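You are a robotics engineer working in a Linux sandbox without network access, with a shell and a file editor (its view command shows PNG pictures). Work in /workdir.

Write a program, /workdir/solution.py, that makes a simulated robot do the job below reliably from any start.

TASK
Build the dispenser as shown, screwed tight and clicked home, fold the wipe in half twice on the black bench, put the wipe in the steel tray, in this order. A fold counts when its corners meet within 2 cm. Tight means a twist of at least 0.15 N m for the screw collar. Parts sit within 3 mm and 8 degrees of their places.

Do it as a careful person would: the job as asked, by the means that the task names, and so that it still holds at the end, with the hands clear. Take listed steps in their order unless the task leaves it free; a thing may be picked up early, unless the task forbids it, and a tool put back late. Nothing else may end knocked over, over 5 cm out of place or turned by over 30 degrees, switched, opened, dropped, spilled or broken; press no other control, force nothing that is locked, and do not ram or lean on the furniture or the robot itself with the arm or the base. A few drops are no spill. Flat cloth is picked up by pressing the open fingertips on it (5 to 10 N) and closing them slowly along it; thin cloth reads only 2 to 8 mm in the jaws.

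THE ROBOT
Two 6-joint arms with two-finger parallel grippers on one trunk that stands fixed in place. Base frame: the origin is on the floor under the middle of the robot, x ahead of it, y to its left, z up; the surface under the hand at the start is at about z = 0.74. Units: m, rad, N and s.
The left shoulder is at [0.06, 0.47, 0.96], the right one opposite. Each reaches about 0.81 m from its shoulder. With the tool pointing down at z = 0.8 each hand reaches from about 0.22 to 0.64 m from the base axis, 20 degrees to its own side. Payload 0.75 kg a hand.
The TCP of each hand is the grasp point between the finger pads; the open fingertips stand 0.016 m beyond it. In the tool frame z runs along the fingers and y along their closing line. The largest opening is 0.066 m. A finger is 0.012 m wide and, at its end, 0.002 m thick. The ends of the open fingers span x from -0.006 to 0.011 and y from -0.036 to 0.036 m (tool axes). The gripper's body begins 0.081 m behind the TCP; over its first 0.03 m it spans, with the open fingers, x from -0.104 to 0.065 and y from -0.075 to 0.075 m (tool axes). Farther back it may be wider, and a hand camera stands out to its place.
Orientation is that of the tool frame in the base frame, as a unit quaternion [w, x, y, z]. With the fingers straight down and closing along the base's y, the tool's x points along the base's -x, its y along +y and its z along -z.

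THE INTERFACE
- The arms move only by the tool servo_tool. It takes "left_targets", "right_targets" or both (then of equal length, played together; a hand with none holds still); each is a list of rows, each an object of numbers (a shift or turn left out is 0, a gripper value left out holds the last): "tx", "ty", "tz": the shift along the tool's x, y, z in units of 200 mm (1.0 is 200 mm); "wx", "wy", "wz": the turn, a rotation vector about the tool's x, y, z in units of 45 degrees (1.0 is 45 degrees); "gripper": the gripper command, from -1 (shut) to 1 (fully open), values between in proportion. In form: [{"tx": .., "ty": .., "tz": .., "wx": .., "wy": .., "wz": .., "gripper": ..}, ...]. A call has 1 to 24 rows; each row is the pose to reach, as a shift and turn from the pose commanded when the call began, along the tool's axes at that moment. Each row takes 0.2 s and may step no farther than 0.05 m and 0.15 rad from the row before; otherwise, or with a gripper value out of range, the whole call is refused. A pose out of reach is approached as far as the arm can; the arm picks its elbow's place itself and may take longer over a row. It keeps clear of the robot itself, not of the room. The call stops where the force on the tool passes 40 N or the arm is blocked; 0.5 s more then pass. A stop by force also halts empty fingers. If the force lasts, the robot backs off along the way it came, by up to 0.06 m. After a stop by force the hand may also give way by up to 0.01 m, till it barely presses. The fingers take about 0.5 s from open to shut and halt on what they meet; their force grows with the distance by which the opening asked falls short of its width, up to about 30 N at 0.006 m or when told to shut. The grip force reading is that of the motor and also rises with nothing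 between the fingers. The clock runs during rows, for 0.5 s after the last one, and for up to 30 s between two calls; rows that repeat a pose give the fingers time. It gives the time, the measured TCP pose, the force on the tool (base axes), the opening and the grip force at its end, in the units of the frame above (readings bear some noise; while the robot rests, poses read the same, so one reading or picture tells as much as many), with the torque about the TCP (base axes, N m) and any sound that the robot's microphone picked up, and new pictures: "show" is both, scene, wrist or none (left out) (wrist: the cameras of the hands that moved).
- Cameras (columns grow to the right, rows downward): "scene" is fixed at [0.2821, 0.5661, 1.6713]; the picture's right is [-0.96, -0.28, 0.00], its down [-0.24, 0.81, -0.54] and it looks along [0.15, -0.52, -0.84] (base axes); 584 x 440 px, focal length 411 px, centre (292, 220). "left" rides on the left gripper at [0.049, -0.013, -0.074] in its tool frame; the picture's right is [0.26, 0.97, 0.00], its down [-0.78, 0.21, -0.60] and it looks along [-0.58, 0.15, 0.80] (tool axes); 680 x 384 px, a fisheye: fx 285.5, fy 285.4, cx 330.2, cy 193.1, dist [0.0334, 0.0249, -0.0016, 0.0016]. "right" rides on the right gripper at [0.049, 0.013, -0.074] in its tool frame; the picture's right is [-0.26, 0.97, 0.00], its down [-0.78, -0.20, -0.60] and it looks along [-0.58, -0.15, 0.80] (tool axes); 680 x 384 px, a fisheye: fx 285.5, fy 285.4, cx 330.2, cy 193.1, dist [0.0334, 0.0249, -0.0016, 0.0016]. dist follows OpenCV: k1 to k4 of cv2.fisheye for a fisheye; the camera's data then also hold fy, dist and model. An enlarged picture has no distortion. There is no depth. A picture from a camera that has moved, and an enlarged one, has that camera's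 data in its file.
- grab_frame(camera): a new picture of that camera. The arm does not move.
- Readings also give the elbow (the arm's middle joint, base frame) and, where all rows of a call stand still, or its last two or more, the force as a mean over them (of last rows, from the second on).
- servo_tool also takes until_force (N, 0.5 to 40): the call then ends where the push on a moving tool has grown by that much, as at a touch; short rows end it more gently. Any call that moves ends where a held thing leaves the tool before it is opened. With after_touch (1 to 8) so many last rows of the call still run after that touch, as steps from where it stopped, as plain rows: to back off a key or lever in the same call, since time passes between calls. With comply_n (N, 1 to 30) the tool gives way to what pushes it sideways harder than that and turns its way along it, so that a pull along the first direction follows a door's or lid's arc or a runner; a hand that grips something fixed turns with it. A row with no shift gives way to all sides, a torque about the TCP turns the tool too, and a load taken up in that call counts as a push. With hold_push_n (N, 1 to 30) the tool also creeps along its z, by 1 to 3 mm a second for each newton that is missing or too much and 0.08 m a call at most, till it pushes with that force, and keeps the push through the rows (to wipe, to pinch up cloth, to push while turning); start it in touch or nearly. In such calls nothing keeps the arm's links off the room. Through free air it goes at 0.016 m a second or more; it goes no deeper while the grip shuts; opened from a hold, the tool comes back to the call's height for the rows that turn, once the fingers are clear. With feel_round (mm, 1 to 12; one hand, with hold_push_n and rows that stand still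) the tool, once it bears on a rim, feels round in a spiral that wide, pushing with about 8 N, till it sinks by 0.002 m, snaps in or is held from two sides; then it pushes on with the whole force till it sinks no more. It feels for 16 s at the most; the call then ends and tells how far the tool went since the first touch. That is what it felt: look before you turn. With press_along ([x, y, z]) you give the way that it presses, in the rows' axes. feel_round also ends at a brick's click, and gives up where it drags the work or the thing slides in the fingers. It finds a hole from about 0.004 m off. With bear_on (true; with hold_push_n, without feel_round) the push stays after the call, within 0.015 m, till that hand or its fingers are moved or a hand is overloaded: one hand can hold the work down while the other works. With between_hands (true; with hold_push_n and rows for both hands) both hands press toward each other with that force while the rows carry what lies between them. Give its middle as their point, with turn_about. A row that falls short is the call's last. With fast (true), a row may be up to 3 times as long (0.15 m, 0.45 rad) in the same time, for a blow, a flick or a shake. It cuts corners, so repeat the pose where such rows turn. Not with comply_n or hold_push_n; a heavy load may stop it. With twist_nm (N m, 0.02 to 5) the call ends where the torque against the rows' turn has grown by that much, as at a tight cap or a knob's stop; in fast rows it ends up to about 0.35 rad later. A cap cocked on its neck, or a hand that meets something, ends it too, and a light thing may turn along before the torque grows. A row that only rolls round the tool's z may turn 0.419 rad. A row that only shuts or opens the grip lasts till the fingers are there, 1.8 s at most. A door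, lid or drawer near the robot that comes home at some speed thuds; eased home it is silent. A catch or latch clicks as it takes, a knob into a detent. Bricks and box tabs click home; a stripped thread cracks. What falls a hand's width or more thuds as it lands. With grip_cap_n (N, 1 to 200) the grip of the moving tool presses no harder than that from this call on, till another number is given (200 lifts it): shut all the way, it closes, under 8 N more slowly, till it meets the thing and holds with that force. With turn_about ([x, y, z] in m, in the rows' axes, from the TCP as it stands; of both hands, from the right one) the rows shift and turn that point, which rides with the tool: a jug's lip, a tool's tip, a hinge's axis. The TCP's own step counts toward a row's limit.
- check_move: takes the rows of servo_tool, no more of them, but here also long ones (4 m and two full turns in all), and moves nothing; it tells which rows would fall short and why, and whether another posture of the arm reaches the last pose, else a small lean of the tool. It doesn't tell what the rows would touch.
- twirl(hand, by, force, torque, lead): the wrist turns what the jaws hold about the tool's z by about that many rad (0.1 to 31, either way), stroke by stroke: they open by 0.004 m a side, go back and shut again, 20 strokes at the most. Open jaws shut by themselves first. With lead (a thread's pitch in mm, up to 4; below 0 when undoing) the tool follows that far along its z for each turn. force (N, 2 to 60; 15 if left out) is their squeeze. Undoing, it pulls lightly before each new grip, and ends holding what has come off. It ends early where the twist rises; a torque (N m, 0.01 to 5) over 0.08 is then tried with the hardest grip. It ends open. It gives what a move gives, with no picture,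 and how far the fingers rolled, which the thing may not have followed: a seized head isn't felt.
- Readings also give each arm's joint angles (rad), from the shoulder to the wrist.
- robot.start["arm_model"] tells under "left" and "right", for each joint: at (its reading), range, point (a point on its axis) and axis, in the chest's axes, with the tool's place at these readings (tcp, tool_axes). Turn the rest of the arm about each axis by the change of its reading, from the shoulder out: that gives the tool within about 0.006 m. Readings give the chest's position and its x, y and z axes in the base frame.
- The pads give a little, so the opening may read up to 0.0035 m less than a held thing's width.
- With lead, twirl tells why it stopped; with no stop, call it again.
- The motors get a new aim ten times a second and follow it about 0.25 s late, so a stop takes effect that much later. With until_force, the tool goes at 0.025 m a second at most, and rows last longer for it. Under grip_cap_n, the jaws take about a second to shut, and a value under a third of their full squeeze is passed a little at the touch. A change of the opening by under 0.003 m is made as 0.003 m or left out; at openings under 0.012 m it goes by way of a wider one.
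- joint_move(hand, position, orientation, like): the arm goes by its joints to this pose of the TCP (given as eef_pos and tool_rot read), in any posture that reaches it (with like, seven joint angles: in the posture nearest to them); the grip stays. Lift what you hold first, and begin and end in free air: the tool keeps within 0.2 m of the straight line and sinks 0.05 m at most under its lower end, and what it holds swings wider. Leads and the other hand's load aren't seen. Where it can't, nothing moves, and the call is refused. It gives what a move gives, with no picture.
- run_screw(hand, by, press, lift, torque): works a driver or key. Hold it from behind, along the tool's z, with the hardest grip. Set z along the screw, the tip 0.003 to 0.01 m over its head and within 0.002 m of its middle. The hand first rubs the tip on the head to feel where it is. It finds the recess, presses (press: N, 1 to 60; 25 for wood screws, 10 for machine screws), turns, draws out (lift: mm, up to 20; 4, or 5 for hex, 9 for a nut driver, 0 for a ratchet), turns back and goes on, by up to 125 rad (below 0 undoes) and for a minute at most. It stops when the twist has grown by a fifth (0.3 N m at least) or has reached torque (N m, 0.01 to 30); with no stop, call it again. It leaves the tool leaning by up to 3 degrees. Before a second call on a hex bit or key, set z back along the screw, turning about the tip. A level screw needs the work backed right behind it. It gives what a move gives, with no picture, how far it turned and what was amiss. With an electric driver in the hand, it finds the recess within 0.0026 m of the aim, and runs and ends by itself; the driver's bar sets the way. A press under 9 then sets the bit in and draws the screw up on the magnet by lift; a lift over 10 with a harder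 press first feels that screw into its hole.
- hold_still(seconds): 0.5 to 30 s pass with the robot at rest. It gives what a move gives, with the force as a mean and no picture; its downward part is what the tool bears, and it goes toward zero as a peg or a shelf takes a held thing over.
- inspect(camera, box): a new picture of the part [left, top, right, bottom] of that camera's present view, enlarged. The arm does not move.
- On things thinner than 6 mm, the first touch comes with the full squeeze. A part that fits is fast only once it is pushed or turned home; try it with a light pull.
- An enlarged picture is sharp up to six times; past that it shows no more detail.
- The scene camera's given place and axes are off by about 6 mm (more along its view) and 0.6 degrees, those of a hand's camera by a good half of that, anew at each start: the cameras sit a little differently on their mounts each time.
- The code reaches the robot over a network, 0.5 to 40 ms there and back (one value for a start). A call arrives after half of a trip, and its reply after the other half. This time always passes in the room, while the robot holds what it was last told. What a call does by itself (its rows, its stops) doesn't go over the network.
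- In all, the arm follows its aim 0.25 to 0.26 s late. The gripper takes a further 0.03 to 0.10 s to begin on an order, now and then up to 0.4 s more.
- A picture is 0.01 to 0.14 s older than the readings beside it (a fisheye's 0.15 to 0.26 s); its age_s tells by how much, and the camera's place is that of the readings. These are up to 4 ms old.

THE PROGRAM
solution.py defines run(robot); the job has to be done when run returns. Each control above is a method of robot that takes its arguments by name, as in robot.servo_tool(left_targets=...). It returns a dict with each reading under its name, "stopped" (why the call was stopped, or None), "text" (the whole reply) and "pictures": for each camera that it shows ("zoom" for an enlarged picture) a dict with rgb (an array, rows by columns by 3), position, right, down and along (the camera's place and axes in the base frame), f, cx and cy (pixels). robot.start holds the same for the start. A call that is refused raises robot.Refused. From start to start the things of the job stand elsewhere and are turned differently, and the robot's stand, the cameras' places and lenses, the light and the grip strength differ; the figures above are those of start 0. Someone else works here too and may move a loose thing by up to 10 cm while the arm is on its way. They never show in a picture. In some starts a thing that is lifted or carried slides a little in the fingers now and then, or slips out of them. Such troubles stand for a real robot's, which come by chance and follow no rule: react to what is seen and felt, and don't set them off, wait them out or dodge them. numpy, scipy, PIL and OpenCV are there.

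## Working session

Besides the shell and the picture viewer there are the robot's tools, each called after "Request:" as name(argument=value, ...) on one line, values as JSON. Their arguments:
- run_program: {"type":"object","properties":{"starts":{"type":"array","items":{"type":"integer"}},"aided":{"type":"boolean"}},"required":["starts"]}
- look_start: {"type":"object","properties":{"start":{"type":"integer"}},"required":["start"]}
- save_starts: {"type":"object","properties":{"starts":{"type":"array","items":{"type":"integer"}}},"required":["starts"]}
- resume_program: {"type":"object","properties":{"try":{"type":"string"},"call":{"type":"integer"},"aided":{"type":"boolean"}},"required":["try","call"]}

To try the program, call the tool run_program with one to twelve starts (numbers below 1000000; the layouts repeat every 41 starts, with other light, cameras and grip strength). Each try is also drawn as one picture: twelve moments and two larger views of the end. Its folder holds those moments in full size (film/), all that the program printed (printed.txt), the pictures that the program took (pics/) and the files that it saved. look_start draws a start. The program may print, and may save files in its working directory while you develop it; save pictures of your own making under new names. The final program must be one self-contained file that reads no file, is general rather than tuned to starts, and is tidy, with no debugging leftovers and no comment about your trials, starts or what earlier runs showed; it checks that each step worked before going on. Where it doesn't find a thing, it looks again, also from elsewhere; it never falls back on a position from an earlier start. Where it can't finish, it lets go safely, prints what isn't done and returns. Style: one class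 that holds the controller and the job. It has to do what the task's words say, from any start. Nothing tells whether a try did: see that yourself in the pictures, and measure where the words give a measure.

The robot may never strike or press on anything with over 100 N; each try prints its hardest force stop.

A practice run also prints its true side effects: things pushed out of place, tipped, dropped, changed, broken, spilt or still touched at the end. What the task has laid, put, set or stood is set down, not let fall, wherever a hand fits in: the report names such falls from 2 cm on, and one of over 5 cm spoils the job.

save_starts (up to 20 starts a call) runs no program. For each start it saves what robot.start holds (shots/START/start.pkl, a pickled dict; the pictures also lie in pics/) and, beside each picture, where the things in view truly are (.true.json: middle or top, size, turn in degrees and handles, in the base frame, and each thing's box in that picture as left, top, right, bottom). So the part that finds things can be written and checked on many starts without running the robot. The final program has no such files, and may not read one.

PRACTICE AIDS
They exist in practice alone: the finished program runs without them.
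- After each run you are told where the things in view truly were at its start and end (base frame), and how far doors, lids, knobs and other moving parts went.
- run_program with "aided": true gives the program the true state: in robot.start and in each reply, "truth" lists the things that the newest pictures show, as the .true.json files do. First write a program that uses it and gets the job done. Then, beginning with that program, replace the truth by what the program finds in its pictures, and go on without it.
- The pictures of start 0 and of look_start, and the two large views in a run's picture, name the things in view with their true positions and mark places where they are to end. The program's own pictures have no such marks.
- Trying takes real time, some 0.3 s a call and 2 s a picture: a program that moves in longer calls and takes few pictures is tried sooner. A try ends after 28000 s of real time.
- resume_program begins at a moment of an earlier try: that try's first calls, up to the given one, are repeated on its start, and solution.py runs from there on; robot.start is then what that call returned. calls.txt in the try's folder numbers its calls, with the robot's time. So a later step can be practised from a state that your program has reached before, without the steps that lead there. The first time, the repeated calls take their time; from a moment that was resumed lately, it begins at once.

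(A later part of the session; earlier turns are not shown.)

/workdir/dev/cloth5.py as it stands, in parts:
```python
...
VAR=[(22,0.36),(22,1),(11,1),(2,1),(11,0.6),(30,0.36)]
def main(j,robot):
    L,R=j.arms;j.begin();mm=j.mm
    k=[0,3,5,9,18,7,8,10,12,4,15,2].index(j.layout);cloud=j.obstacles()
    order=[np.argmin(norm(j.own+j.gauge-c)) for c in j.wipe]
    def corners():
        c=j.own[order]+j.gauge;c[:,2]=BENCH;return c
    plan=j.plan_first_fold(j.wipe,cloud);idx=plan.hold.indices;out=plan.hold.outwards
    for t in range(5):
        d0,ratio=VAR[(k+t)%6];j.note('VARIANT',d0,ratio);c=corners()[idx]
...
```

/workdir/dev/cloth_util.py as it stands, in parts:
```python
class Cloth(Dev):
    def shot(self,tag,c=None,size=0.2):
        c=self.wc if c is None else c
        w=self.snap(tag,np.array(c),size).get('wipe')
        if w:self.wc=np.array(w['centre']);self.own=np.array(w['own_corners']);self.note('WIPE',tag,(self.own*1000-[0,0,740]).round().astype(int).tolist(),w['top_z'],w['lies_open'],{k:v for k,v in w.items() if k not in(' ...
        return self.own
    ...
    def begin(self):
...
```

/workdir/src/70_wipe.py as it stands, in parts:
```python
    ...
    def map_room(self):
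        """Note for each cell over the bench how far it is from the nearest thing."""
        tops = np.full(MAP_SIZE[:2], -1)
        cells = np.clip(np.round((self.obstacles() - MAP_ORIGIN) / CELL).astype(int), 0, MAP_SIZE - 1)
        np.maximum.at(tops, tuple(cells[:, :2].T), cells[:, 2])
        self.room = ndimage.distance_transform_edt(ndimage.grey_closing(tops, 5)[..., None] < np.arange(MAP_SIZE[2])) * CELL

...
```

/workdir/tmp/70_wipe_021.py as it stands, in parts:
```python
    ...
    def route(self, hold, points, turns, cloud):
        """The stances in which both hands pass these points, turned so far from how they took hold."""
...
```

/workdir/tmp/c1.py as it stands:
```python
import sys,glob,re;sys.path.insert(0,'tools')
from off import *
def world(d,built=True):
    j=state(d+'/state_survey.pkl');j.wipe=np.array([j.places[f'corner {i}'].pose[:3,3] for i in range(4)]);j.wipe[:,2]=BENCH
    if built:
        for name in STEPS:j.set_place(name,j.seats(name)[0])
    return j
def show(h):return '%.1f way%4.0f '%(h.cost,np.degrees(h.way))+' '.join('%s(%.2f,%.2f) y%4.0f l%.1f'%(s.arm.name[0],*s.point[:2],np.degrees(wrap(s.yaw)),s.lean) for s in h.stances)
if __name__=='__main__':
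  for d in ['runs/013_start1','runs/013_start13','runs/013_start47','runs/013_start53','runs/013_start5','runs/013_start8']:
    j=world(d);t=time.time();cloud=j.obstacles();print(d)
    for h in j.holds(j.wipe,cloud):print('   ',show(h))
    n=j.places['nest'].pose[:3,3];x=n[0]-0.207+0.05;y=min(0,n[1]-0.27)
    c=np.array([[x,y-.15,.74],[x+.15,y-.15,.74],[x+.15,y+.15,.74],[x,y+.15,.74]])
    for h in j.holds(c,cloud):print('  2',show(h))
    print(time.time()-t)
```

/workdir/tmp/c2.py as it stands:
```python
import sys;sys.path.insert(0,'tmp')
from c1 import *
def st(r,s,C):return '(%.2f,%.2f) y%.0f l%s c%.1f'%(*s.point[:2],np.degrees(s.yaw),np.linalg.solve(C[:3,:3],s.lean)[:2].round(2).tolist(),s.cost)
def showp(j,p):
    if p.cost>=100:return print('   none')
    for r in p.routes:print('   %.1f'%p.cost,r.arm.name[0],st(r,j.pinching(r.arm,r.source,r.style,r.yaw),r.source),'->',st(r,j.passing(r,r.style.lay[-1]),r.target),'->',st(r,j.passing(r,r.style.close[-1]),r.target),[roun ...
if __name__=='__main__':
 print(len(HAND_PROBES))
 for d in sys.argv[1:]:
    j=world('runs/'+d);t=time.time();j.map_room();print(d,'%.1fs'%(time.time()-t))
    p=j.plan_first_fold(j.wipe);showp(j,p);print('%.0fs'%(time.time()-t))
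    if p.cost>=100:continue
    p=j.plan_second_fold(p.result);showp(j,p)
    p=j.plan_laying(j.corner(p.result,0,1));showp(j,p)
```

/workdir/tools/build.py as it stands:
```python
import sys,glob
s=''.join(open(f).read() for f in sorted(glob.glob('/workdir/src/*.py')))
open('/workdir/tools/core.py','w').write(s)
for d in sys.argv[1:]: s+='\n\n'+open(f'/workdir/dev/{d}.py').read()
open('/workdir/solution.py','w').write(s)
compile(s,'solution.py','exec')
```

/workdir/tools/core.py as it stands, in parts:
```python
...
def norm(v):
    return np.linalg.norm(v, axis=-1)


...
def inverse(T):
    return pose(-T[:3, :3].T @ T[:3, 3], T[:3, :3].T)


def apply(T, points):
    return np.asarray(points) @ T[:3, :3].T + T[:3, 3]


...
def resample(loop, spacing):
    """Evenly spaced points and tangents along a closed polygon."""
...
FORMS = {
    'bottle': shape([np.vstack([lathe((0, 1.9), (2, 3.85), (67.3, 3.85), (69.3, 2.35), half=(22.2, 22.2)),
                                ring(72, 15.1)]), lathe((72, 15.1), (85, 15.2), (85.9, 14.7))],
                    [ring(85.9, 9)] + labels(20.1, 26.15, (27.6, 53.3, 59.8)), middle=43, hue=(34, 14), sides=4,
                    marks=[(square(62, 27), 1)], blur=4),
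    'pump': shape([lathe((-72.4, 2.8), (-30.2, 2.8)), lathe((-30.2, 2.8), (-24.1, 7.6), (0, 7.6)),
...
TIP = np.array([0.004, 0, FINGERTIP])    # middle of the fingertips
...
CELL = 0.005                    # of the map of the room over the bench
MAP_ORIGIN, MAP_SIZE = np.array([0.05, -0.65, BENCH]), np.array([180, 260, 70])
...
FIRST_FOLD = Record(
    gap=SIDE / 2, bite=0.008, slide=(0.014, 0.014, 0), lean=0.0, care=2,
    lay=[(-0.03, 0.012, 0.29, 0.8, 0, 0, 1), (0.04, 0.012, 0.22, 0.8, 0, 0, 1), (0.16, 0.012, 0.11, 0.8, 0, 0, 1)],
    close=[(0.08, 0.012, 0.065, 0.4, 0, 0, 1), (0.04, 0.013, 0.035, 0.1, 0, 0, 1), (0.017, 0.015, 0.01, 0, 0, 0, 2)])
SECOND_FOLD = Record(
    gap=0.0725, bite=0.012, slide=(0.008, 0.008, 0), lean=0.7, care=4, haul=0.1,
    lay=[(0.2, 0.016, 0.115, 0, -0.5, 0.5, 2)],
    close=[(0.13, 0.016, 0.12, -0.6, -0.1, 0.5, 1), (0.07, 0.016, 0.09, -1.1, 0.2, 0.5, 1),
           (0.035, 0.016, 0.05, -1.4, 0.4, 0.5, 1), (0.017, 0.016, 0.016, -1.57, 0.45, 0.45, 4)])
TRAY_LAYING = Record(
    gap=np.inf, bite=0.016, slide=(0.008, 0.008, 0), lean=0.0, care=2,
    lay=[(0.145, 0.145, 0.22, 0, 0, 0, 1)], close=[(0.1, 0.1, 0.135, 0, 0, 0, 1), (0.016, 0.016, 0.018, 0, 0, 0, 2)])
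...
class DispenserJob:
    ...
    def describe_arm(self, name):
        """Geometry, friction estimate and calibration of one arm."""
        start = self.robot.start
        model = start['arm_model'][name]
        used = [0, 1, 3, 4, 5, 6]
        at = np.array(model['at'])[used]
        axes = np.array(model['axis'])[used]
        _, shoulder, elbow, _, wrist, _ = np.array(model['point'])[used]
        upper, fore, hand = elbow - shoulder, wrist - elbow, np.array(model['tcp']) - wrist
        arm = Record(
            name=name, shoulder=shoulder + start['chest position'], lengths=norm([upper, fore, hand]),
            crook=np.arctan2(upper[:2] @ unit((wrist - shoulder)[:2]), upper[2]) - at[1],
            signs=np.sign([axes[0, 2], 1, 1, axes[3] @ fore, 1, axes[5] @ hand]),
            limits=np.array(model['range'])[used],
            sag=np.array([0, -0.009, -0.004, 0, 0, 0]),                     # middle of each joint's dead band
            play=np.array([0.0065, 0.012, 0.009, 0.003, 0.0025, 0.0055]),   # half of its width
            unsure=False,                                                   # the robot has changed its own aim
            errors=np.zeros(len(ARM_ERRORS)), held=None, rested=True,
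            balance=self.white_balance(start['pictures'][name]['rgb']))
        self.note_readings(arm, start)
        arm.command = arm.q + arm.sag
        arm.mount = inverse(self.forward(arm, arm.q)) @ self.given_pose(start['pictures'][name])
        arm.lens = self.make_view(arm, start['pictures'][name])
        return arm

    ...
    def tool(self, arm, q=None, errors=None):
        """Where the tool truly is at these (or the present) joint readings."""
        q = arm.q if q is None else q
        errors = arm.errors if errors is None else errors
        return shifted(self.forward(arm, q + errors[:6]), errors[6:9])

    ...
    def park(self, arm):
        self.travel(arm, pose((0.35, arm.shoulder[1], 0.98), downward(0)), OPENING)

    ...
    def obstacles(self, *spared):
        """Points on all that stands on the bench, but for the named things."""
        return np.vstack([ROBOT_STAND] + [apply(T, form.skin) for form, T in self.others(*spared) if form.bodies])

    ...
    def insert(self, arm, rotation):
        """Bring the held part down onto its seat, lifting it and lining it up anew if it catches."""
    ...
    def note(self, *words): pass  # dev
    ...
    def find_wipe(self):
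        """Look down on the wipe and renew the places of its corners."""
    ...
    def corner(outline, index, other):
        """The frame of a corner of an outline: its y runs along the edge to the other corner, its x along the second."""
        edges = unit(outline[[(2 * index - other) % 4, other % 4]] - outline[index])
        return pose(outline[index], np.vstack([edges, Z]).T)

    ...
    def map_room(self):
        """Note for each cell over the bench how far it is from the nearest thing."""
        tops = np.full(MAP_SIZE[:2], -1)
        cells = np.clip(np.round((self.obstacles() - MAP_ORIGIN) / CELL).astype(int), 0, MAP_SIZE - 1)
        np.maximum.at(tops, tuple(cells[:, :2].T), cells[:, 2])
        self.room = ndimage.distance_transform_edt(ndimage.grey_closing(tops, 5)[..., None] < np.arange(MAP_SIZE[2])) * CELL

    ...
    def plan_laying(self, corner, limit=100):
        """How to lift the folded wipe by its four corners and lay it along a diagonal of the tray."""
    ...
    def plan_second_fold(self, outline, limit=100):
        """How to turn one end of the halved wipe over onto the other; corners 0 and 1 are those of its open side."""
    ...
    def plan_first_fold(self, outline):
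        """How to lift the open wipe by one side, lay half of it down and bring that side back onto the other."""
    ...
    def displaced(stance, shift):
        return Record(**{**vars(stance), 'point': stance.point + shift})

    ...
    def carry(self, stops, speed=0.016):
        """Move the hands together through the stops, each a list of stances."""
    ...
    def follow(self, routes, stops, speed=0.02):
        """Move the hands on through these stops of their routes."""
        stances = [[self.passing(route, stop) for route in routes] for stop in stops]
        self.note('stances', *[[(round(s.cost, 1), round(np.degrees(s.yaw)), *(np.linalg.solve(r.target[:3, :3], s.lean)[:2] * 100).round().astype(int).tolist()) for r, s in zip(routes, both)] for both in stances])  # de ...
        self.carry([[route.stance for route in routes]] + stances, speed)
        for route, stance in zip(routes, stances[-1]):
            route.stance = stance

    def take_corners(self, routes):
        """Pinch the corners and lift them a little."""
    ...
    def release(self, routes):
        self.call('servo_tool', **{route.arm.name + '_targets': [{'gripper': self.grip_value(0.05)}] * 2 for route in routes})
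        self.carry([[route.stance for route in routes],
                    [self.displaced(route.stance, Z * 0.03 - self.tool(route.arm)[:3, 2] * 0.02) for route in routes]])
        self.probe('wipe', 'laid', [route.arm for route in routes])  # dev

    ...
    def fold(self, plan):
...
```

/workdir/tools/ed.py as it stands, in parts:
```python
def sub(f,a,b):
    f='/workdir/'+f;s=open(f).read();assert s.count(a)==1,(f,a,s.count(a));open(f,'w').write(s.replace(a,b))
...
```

```bash
cd /workdir; cat > dev/cloth6.py <<'E'
class Spy:
    def __init__(s,robot,job):s.r=robot;s.j=job;s.start=robot.start;s.Refused=robot.Refused
    def __getattr__(s,name):
        def f(**a):
            r=getattr(s.r,name)(**a)
            for w in r.get('truth',None) or []:
                if w['name']=='wipe' and r.get('pictures'):s.j.own=np.array(w['own_corners']);s.j.wc=np.array(w['centre']);s.j.hull=np.array(w['corners'])
            return r
        return f
def rel(j,C,P):return (apply(inverse(C),np.array(P))*1000).round().astype(int).tolist()
def seen(j,route,miss):
    c=j.own+j.gauge;d=(c-route.target[:3,3]);low=d[(d[:,2]<0.02)&(norm(d)<0.1)]
    t=(low.mean(0)*[1,1,0]) if len(low) else None
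    R=route.target[:3,:3]
    j.note('SEEN',route.arm.name,'vision',None if miss is None else (miss@R)[:2],'truth',*[(x@R) for x in low])
    return miss if miss is not None and (t is None or norm(miss-t)<0.012) else t if t is not None else np.zeros(3)
Cloth.seen=seen
old_probe=Cloth.probe
def probe(j,name,tag,arms=()):
    old_probe(j,name,tag,arms)
    if name=='wipe' and tag not in('shut',):
        for r in j.routes:
            C=r.source if tag in('set','held') else r.target;tip=apply(j.tool(r.arm),TIP);c=j.own+j.gauge
            near=[p for p in c if norm(p-tip)<0.09 or norm(p-C[:3,3])<0.09]
            j.note('AT',j.phase,tag,r.arm.name[0],'tip',rel(j,C,tip),'corners',*[rel(j,C,p) for p in near],'w','%.1f'%(r.arm.width*1000))
Cloth.probe=probe
def gaps(j,tag):
    j.shot(tag,j.wc,0.17);c=j.own;j.note('GAPS',tag,[round(1000*norm((c[a]-c[b]))) for a in range(4) for b in range(a)])
LIST=[0,3,5,9,18,7,8,10,12,4,15,2]
def variant(k):
    F,S=FIRST_FOLD,SECOND_FOLD
    F.bite,F.slide,a=[(0.0156,(0.008,0.008,0),0.018),(0.008,(0.004,0.02,0),0.013),(0.008,(0.014,0.014,0),0.012)][k%3]
    h=(k//3)%2
    F.lay=[(-0.03,a,0.29,0.8,0,0,1),(0.04,a,0.22,0.8,0,0,1),((0.16,0.15)[h],a,(0.11,0.125)[h],0.8,0,0,1)]
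    F.close=[(0.08,a,(0.065,0.09)[h],0.4,0,0,1),(0.04+a-0.012,a+0.001,(0.035,0.05)[h],0.1,0,0,1),(a+0.005,a+0.003,0.01,0,0,0,2)]
    S.bite,S.slide=[(0.012,(0.008,0.008,0)),(0.012,(0.0,0.018,0))][k%2]
    if k//2 in(0,3):S.lean=0.7
    if k//2 in(1,4):S.lean=0.35
    if k//2==2:
        S.lean=0.9;S.lay=[(0.2,0.016,0.115,0.3,-0.4,0.7,2)]
        S.close=[(0.13,0.016,0.12,0.8,0,0.7,1),(0.07,0.016,0.09,1.2,0.4,0.7,1),(0.035,0.014,0.05,1.5,0.6,0.7,1),(0.012,0.012,0.016,1.57,0.7,0.7,4)]
    if k//2==5:
        S.lean=0.6;S.close=[(0.13,0.016,0.12,-0.6,-0.1,0.5,1),(0.07,0.016,0.09,-1.0,0.3,0.4,1),(0.035,0.016,0.05,-1.3,0.6,0.2,1),(0.017,0.016,0.016,-1.4,0.8,0.1,4)]
def main(j,robot):
    L,R=j.arms;j.robot=Spy(robot,j);j.begin();variant(LIST.index(j.layout));j.map_room()
    j.phase=1;p=j.plan_first_fold(j.wipe);j.note('PLAN',p.cost);j.fold(p);gaps(j,'fold1')
    j.phase=2;j.find_wipe();j.note('OUTLINE',j.mm(j.wipe),'hull',(j.hull*1000).round().astype(int).tolist())
    p=j.plan_second_fold(j.wipe,300);j.note('PLAN',p.cost);j.fold(p);gaps(j,'fold2')
    j.phase=3;j.find_wipe();j.note('OUTLINE',j.mm(j.wipe),'hull',(j.hull*1000).round().astype(int).tolist())
    i=np.argmin(norm(j.wipe-j.own.mean(0)))
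    p=j.plan_laying(j.corner(j.wipe,i,i+1),300);j.note('PLAN',p.cost,i);routes=j.routes=p.routes
    j.take_corners(routes);j.carry([[routes[0].stance],[j.displaced(routes[0].stance,Z*0.19+routes[0].source[:3,:3]@[0.07,0.07,0])]],0.02)
    routes[0].stance=j.displaced(routes[0].stance,Z*0.19+routes[0].source[:3,:3]@[0.07,0.07,0])
    j.follow(routes,TRAY_LAYING.lay,0.025);j.probe('wipe','top');j.follow(routes,TRAY_LAYING.close);j.release(routes);j.park(R);gaps(j,'tray')
E
python tools/build.py cache util cloth_util cloth6
cat > tmp/c3.py <<'E'
import sys;sys.path.insert(0,'tmp')
from c2 import *
import core
ns={};src=open('dev/cloth6.py').read();exec(src[src.index('LIST='):src.index('def main')],vars(core))
for s in map(int,sys.argv[1:]):
    core.variant(core.LIST.index(s))
    d=sorted(glob.glob(f'runs/*_start{s}/state_survey.pkl'))[-1].rsplit('/',1)[0]
    j=world(d,False);t=time.time();j.map_room();print(d)
    p=j.plan_first_fold(j.wipe);showp(j,p);print('%.0fs'%(time.time()-t))
    if p.cost>=100:continue
    p=j.plan_second_fold(p.result);showp(j,p)
    p=j.plan_laying(j.corner(p.result,0,1));showp(j,p)
E
export OMP_NUM_THREADS=1 OPENBLAS_NUM_THREADS=1; for s in 0 3 5 9 18 7 8 10 12 4 15 2; do echo $s; done | xargs -P2 -n1 sh -c 'python tmp/c3.py $0 > tmp/c3_$0.txt 2>&1'; for s in 0 3 5 9 18 7 8 10 12 4 15 2; do cut -c1-190 tmp/c3_$s.txt; done
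```

```text
runs/021_start0
   10.3 l (0.32,0.11) y-47 l[0.07, 0.07] c0.1 -> (0.44,0.15) y-46 l[0.0, 0.15] c0.0 -> (0.34,0.05) y-0 l[0.0, -0.0] c0.0 [0.1, 0.0, 0.0, 0.0, 0.0, 0.0]
   10.3 r (0.31,-0.16) y42 l[0.0, 0.0] c0.1 -> (0.63,-0.04) y135 l[0.75, 0.15] c0.8 -> (0.53,-0.14) y89 l[0.15, 0.0] c0.2 [0.1, 0.3, 0.8, 0.3, 0.2, 0.2]
26s
   8.2 l (0.42,0.13) y90 l[0.39, 0.39] c0.4 -> (0.41,0.14) y90 l[-0.5, 0.5] c0.0 -> (0.54,0.01) y0 l[-0.45, 0.15] c4.6 [0.0, 0.0, 0.4, 1.1, 4.6]
   8.2 r (0.33,0.05) y-0 l[0.42, 0.42] c1.0 -> (0.33,0.06) y-0 l[-0.5, 0.5] c0.1 -> (0.46,-0.07) y90 l[0.45, 0.45] c0.1 [0.1, 0.1, 0.2, 0.1, 0.1]
   1.7 r (0.46,-0.07) y-90 l[0.14, 0.14] c0.2 -> (0.54,-0.26) y-135 l[0.15, 0.0] c0.0 -> (0.41,-0.39) y-135 l[0.45, 0.45] c1.4 [0.0, 0.0, 1.4]
runs/021_start3
   10.7 l (0.34,0.13) y-45 l[0.04, 0.04] c0.3 -> (0.44,0.15) y-46 l[0.0, 0.15] c0.0 -> (0.34,0.05) y-0 l[0.0, -0.0] c0.0 [0.1, 0.0, 0.0, 0.0, 0.0, 0.0]
   10.7 r (0.34,-0.16) y45 l[0.04, 0.04] c0.1 -> (0.63,-0.04) y135 l[0.75, -0.0] c0.8 -> (0.53,-0.14) y89 l[0.15, 0.0] c0.1 [0.1, 0.2, 0.8, 0.3, 0.1, 0.1]
23s
   8.3 l (0.42,0.13) y90 l[0.46, 0.46] c0.6 -> (0.41,0.14) y90 l[-0.5, 0.5] c0.0 -> (0.54,0.01) y0 l[-0.45, 0.3] c4.1 [0.0, 0.0, 0.4, 1.0, 4.1]
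   8.3 r (0.33,0.05) y-0 l[0.46, 0.46] c1.4 -> (0.33,0.06) y-0 l[-0.5, 0.5] c0.1 -> (0.46,-0.07) y90 l[0.45, 0.45] c0.1 [0.1, 0.1, 0.2, 0.1, 0.1]
   1.8 r (0.46,-0.07) y-90 l[0.14, 0.14] c0.2 -> (0.53,-0.26) y-135 l[0.3, 0.0] c0.1 -> (0.40,-0.39) y-135 l[0.45, 0.45] c1.4 [0.1, 0.0, 1.4]
runs/021_start5
   11.0 l (0.37,0.16) y-46 l[0.04, 0.04] c0.1 -> (0.43,0.17) y-46 l[0.0, 0.15] c0.0 -> (0.34,0.07) y-0 l[0.0, -0.0] c0.0 [0.0, 0.0, 0.0, 0.0, 0.0, 0.0]
   11.0 r (0.36,-0.12) y43 l[0.0, 0.0] c0.2 -> (0.63,-0.03) y135 l[0.9, 0.15] c1.1 -> (0.53,-0.12) y89 l[0.3, -0.0] c0.2 [0.1, 0.3, 1.1, 0.4, 0.2, 0.2]
29s
   8.0 l (0.42,0.15) y90 l[0.32, 0.32] c0.5 -> (0.41,0.16) y90 l[-0.5, 0.5] c0.0 -> (0.54,0.03) y0 l[-0.3, 0.15] c3.7 [0.0, 0.0, 0.2, 0.8, 3.7]
   8.0 r (0.33,0.07) y11 l[0.33, 0.5] c1.7 -> (0.33,0.08) y-0 l[-0.5, 0.65] c0.1 -> (0.46,-0.05) y90 l[0.45, 0.45] c0.1 [0.1, 0.1, 0.2, 0.1, 0.1]
   1.8 r (0.46,-0.05) y90 l[0.21, 0.21] c0.4 -> (0.53,-0.21) y45 l[0.15, 0.15] c0.0 -> (0.41,-0.34) y45 l[-0.45, -0.45] c1.3 [0.0, 0.0, 1.3]
runs/021_start9
   11.8 l (0.32,0.19) y-50 l[0.0, -0.0] c0.1 -> (0.43,0.16) y-46 l[0.0, 0.15] c0.0 -> (0.34,0.07) y-0 l[0.0, -0.0] c0.0 [0.1, 0.0, 0.0, 0.0, 0.0, 0.0]
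   11.8 r (0.29,-0.08) y39 l[0.0, 0.0] c0.1 -> (0.62,-0.03) y135 l[0.75, 0.0] c0.9 -> (0.53,-0.12) y90 l[0.3, -0.0] c0.2 [0.1, 0.3, 0.9, 0.3, 0.2, 0.2]
26s
   9.1 l (0.42,0.15) y90 l[0.32, 0.32] c0.7 -> (0.41,0.16) y90 l[-0.5, 0.5] c0.0 -> (0.54,0.03) y0 l[-0.45, 0.3] c4.0 [0.0, 0.0, 0.3, 1.0, 4.0]
   9.1 r (0.33,0.07) y11 l[0.36, 0.54] c2.4 -> (0.33,0.08) y-0 l[-0.5, 0.65] c0.1 -> (0.46,-0.05) y90 l[0.45, 0.45] c0.1 [0.1, 0.1, 0.2, 0.1, 0.1]
   1.7 r (0.46,-0.05) y90 l[0.21, 0.21] c0.4 -> (0.39,-0.21) y135 l[-0.0, 0.0] c0.0 -> (0.52,-0.34) y135 l[-0.45, -0.45] c1.3 [0.0, 0.0, 1.3]
runs/021_start18
   15.1 l (0.31,0.15) y-44 l[0.0, -0.0] c0.3 -> (0.40,0.12) y-31 l[-0.0, 0.15] c0.0 -> (0.33,0.00) y15 l[-0.0, 0.15] c0.0 [0.2, 0.0, 0.0, 0.0, 0.0, 0.0]
   15.1 r (0.31,-0.14) y46 l[0.0, 0.0] c0.3 -> (0.63,-0.02) y150 l[0.9, -0.0] c1.3 -> (0.57,-0.13) y105 l[0.3, -0.15] c0.5 [0.3, 0.4, 1.3, 0.5, 0.3, 0.5]
18s
   11.2 l (0.39,0.10) y-75 l[0.46, 0.46] c1.8 -> (0.38,0.11) y-58 l[-0.4, 0.7] c0.0 -> (0.54,0.02) y15 l[-0.35, 0.55] c5.4 [0.0, 0.0, 0.4, 1.1, 5.4]
   11.2 r (0.33,0.00) y15 l[0.46, 0.46] c1.0 -> (0.32,0.01) y-2 l[-0.4, 0.55] c0.1 -> (0.48,-0.09) y-75 l[0.4, 0.4] c0.9 [0.1, 0.1, 0.0, 0.1, 0.9]
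   1.9 r (0.48,-0.08) y-75 l[0.18, 0.18] c0.6 -> (0.34,-0.21) y-45 l[-0.0, 0.0] c0.0 -> (0.47,-0.34) y-45 l[0.45, 0.45] c1.3 [0.0, 0.0, 1.3]
runs/021_start7
   16.7 l (0.28,0.14) y-43 l[-0.04, -0.04] c0.2 -> (0.43,0.14) y-46 l[0.0, 0.15] c0.0 -> (0.34,0.05) y-1 l[0.0, -0.0] c0.0 [0.1, 0.0, 0.0, 0.0, 0.0, 0.0]
   16.7 r (0.30,-0.15) y47 l[0.04, 0.04] c0.1 -> (0.62,-0.05) y135 l[0.75, -0.0] c0.7 -> (0.53,-0.14) y90 l[0.15, 0.0] c0.1 [0.1, 0.2, 0.7, 0.2, 0.1, 0.1]
19s
   13.6 l (0.42,0.13) y-79 l[0.58, 0.39] c1.8 -> (0.41,0.14) y-73 l[-0.4, 0.7] c0.0 -> (0.54,0.01) y-0 l[-0.5, 0.4] c7.0 [0.0, 0.0, 0.7, 1.5, 7.0]
   13.6 r (0.33,0.05) y-0 l[0.46, 0.46] c1.7 -> (0.33,0.06) y-17 l[-0.4, 0.7] c0.0 -> (0.46,-0.08) y-90 l[0.4, 0.4] c1.0 [0.0, 0.1, 0.1, 0.1, 1.0]
   1.7 r (0.46,-0.07) y-90 l[0.18, 0.18] c0.2 -> (0.54,-0.26) y-135 l[0.15, 0.0] c0.1 -> (0.41,-0.39) y-135 l[0.45, 0.45] c1.4 [0.1, 0.0, 1.4]
runs/021_start8
   12.9 l (0.23,0.14) y-208 l[-0.37, -0.25] c1.4 -> (0.40,0.13) y-211 l[0.15, 0.15] c0.0 -> (0.34,0.01) y-165 l[-0.15, -0.0] c0.1 [0.2, 0.0, 0.0, 0.0, 0.0, 0.1]
   12.9 r (0.26,-0.12) y39 l[-0.25, -0.17] c0.9 -> (0.64,-0.01) y150 l[1.05, -0.0] c1.6 -> (0.56,-0.13) y105 l[0.3, 0.0] c0.4 [0.4, 0.5, 1.6, 0.6, 0.4, 0.4]
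25s
   7.2 l (0.39,0.10) y-86 l[0.44, 0.67] c0.9 -> (0.38,0.11) y-75 l[-0.35, 0.65] c0.1 -> (0.53,0.01) y-165 l[-0.3, 0.6] c3.2 [0.1, 0.0, 0.3, 0.8, 3.2]
   7.2 r (0.33,0.00) y15 l[0.42, 0.42] c0.7 -> (0.32,0.01) y15 l[-0.5, 0.5] c0.1 -> (0.48,-0.08) y105 l[0.3, 0.45] c0.2 [0.1, 0.3, 0.1, 0.0, 0.2]
   1.8 r (0.48,-0.08) y-75 l[0.18, 0.18] c0.5 -> (0.33,-0.21) y-45 l[-0.0, 0.0] c0.0 -> (0.46,-0.34) y-45 l[0.45, 0.45] c1.3 [0.0, 0.0, 1.3]
runs/021_start10
   11.9 l (0.32,0.16) y-46 l[0.0, -0.0] c0.4 -> (0.44,0.17) y-46 l[0.0, 0.15] c0.0 -> (0.34,0.07) y-0 l[0.0, -0.0] c0.0 [0.0, 0.0, 0.0, 0.0, 0.0, 0.0]
   11.9 r (0.31,-0.13) y44 l[0.04, 0.04] c0.2 -> (0.63,-0.02) y135 l[0.75, 0.0] c1.0 -> (0.53,-0.12) y89 l[0.15, -0.0] c0.2 [0.1, 0.2, 1.0, 0.3, 0.2, 0.2]
23s
   8.7 l (0.42,0.15) y90 l[0.32, 0.32] c0.9 -> (0.41,0.16) y90 l[-0.5, 0.5] c0.0 -> (0.54,0.03) y0 l[-0.45, 0.3] c3.9 [0.0, 0.0, 0.3, 0.9, 3.9]
   8.7 r (0.33,0.07) y11 l[0.36, 0.54] c1.9 -> (0.33,0.08) y-0 l[-0.5, 0.65] c0.1 -> (0.46,-0.05) y90 l[0.45, 0.45] c0.1 [0.1, 0.1, 0.2, 0.1, 0.1]
   1.6 r (0.46,-0.05) y-90 l[0.18, 0.18] c0.3 -> (0.34,-0.21) y-45 l[-0.0, 0.0] c0.0 -> (0.47,-0.34) y-45 l[0.45, 0.45] c1.3 [0.0, 0.0, 1.3]
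runs/021_start12
   15.7 l (0.49,0.17) y51 l[-0.18, -0.18] c0.5 -> (0.51,0.17) y45 l[-0.0, -0.0] c0.0 -> (0.60,0.07) y-1 l[-0.6, -0.15] c1.2 [1.3, 0.4, 0.0, 0.1, 0.4, 1.2]
   15.7 r (0.53,-0.11) y152 l[-0.21, -0.14] c1.6 -> (0.31,-0.03) y44 l[0.0, 0.15] c0.0 -> (0.41,-0.12) y89 l[-0.0, 0.0] c0.0 [0.0, 0.0, 0.0, 0.0, 0.0, 0.0]
18s
   9.9 l (0.33,-0.04) y0 l[0.39, 0.39] c1.0 -> (0.32,-0.05) y0 l[-0.5, 0.5] c0.0 -> (0.45,0.08) y-90 l[0.45, 0.45] c0.2 [0.0, 0.1, 0.3, 0.1, 0.2]
   9.9 r (0.41,-0.13) y-90 l[0.28, 0.28] c0.4 -> (0.40,-0.13) y-90 l[-0.5, 0.5] c0.0 -> (0.53,-0.00) y-0 l[-0.45, 0.3] c4.2 [0.0, 0.0, 0.4, 1.0, 4.2]
   3.8 r (0.53,-0.00) y11 l[-0.54, -0.36] c2.5 -> (0.33,-0.21) y-45 l[-0.0, 0.0] c0.0 -> (0.46,-0.34) y-45 l[0.45, 0.45] c1.3 [0.0, 0.0, 1.3]
runs/021_start4
   10.9 l (0.30,0.11) y-43 l[0.0, -0.0] c0.2 -> (0.40,0.12) y-31 l[-0.0, 0.15] c0.0 -> (0.34,0.01) y15 l[-0.0, 0.15] c0.1 [0.2, 0.0, 0.0, 0.0, 0.0, 0.1]
   10.9 r (0.31,-0.16) y46 l[0.0, 0.0] c0.1 -> (0.63,-0.02) y150 l[0.9, -0.0] c1.2 -> (0.56,-0.13) y104 l[0.3, 0.0] c0.4 [0.3, 0.5, 1.2, 0.6, 0.3, 0.4]
21s
   7.7 l (0.39,0.10) y94 l[0.19, 0.29] c1.0 -> (0.38,0.11) y105 l[-0.35, 0.5] c0.1 -> (0.53,0.01) y15 l[-0.3, 0.45] c3.2 [0.1, 0.0, 0.2, 0.7, 3.2]
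   7.7 r (0.33,0.00) y15 l[0.46, 0.46] c1.3 -> (0.32,0.01) y15 l[-0.5, 0.5] c0.1 -> (0.48,-0.08) y105 l[0.45, 0.45] c0.1 [0.1, 0.3, 0.1, 0.0, 0.1]
   1.7 r (0.48,-0.08) y-75 l[0.18, 0.18] c0.5 -> (0.34,-0.27) y-45 l[-0.0, 0.0] c0.0 -> (0.47,-0.40) y-45 l[0.45, 0.45] c1.3 [0.0, 0.0, 1.3]
runs/021_start15
   15.2 l (0.31,0.09) y-41 l[0.04, 0.04] c0.1 -> (0.40,0.10) y-31 l[0.0, 0.15] c0.0 -> (0.33,-0.02) y15 l[0.0, 0.15] c0.1 [0.3, 0.1, 0.0, 0.0, 0.0, 0.1]
   15.2 r (0.32,-0.20) y48 l[-0.04, -0.04] c0.6 -> (0.63,-0.04) y150 l[0.9, -0.0] c1.0 -> (0.57,-0.15) y105 l[0.3, 0.0] c0.3 [0.3, 0.4, 1.0, 0.5, 0.2, 0.3]
21s
   11.7 l (0.39,0.08) y105 l[0.25, 0.25] c1.0 -> (0.38,0.09) y105 l[-0.35, 0.65] c0.1 -> (0.53,-0.01) y25 l[-0.4, 0.25] c6.9 [0.1, 0.0, 0.4, 1.3, 6.9]
   11.7 r (0.33,-0.02) y15 l[0.42, 0.42] c0.8 -> (0.32,-0.01) y15 l[-0.5, 0.5] c0.1 -> (0.48,-0.10) y95 l[0.65, 0.4] c1.1 [0.1, 0.3, 0.1, 0.2, 1.1]
   1.6 r (0.48,-0.10) y105 l[0.14, 0.14] c0.3 -> (0.39,-0.26) y136 l[-0.0, 0.0] c0.0 -> (0.52,-0.39) y136 l[-0.45, -0.45] c1.3 [0.0, 0.0, 1.3]
runs/021_start2
   17.8 l (0.34,0.10) y-38 l[0.04, 0.04] c0.0 -> (0.41,0.12) y-31 l[-0.0, 0.15] c0.0 -> (0.35,0.00) y15 l[-0.0, 0.15] c0.1 [0.2, 0.0, 0.0, 0.0, 0.0, 0.1]
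   17.8 r (0.37,-0.19) y52 l[0.0, 0.0] c0.2 -> (0.66,-0.02) y150 l[1.05, -0.0] c1.6 -> (0.59,-0.13) y104 l[0.3, -0.15] c0.5 [0.4, 0.6, 1.6, 0.7, 0.4, 0.5]
17s
   12.5 l (0.41,0.10) y94 l[0.28, 0.42] c0.9 -> (0.40,0.11) y105 l[-0.35, 0.5] c0.1 -> (0.55,0.01) y25 l[-0.4, 0.25] c6.8 [0.1, 0.0, 0.4, 1.3, 6.8]
   12.5 r (0.35,0.00) y15 l[0.49, 0.49] c0.5 -> (0.34,0.01) y15 l[-0.5, 0.5] c0.1 -> (0.50,-0.08) y95 l[0.5, 0.55] c1.3 [0.1, 0.3, 0.1, 0.2, 1.3]
   2.5 r (0.50,-0.08) y-75 l[0.21, 0.21] c0.8 -> (0.58,-0.27) y-135 l[0.15, 0.15] c0.1 -> (0.45,-0.39) y-135 l[0.45, 0.45] c1.5 [0.1, 0.0, 1.5]
```

```bash
cd /workdir; python - <<'E'
import sys;sys.path.insert(0,'tools')
from ed import *
sub('src/70_wipe.py','''        tops = np.full(MAP_SIZE[:2], -1)
        cells = np.clip(np.round((self.obstacles() - MAP_ORIGIN) / CELL).astype(int), 0, MAP_SIZE - 1)
''','''        tops, rim = np.full(MAP_SIZE[:2], -1), apply(self.places['tray'].pose, resample(FORMS['tray'].lines[0], CELL)[0])
        cells = np.clip(np.round((np.vstack([self.obstacles('tray'), rim]) - MAP_ORIGIN) / CELL).astype(int), 0, MAP_SIZE - 1)
''')
E
cat tools/ed.py; python tools/build.py cache util cloth_util cloth6; export OMP_NUM_THREADS=1; python tmp/c3.py 0 | tail -1
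```

```text
def sub(f,a,b):
    f='/workdir/'+f;s=open(f).read();assert s.count(a)==1,(f,a,s.count(a));open(f,'w').write(s.replace(a,b))
def method(f,name,text):
    """replace a whole method (or delete it if text is empty)"""
    import re
    f='/workdir/'+f;s=open(f).read()
    m=re.search(r'(    @staticmethod\n)?    def %s\(.*?(?=\n    def |\n    @|\n    # -----|\Z)'%name,s,re.S);assert m,name
    t=text.strip('\n')
    open(f,'w').write(s[:m.start()]+t+'\n'+s[m.end():] if t else s[:m.start()-1]+s[m.end():])
   0.3 r (0.46,-0.07) y-90 l[0.14, 0.14] c0.2 -> (0.39,-0.26) y-45 l[-0.0, 0.0] c0.0 -> (0.52,-0.39) y-45 l[-0.0, 0.0] c0.0 [0.0, 0.0, 0.0]
```

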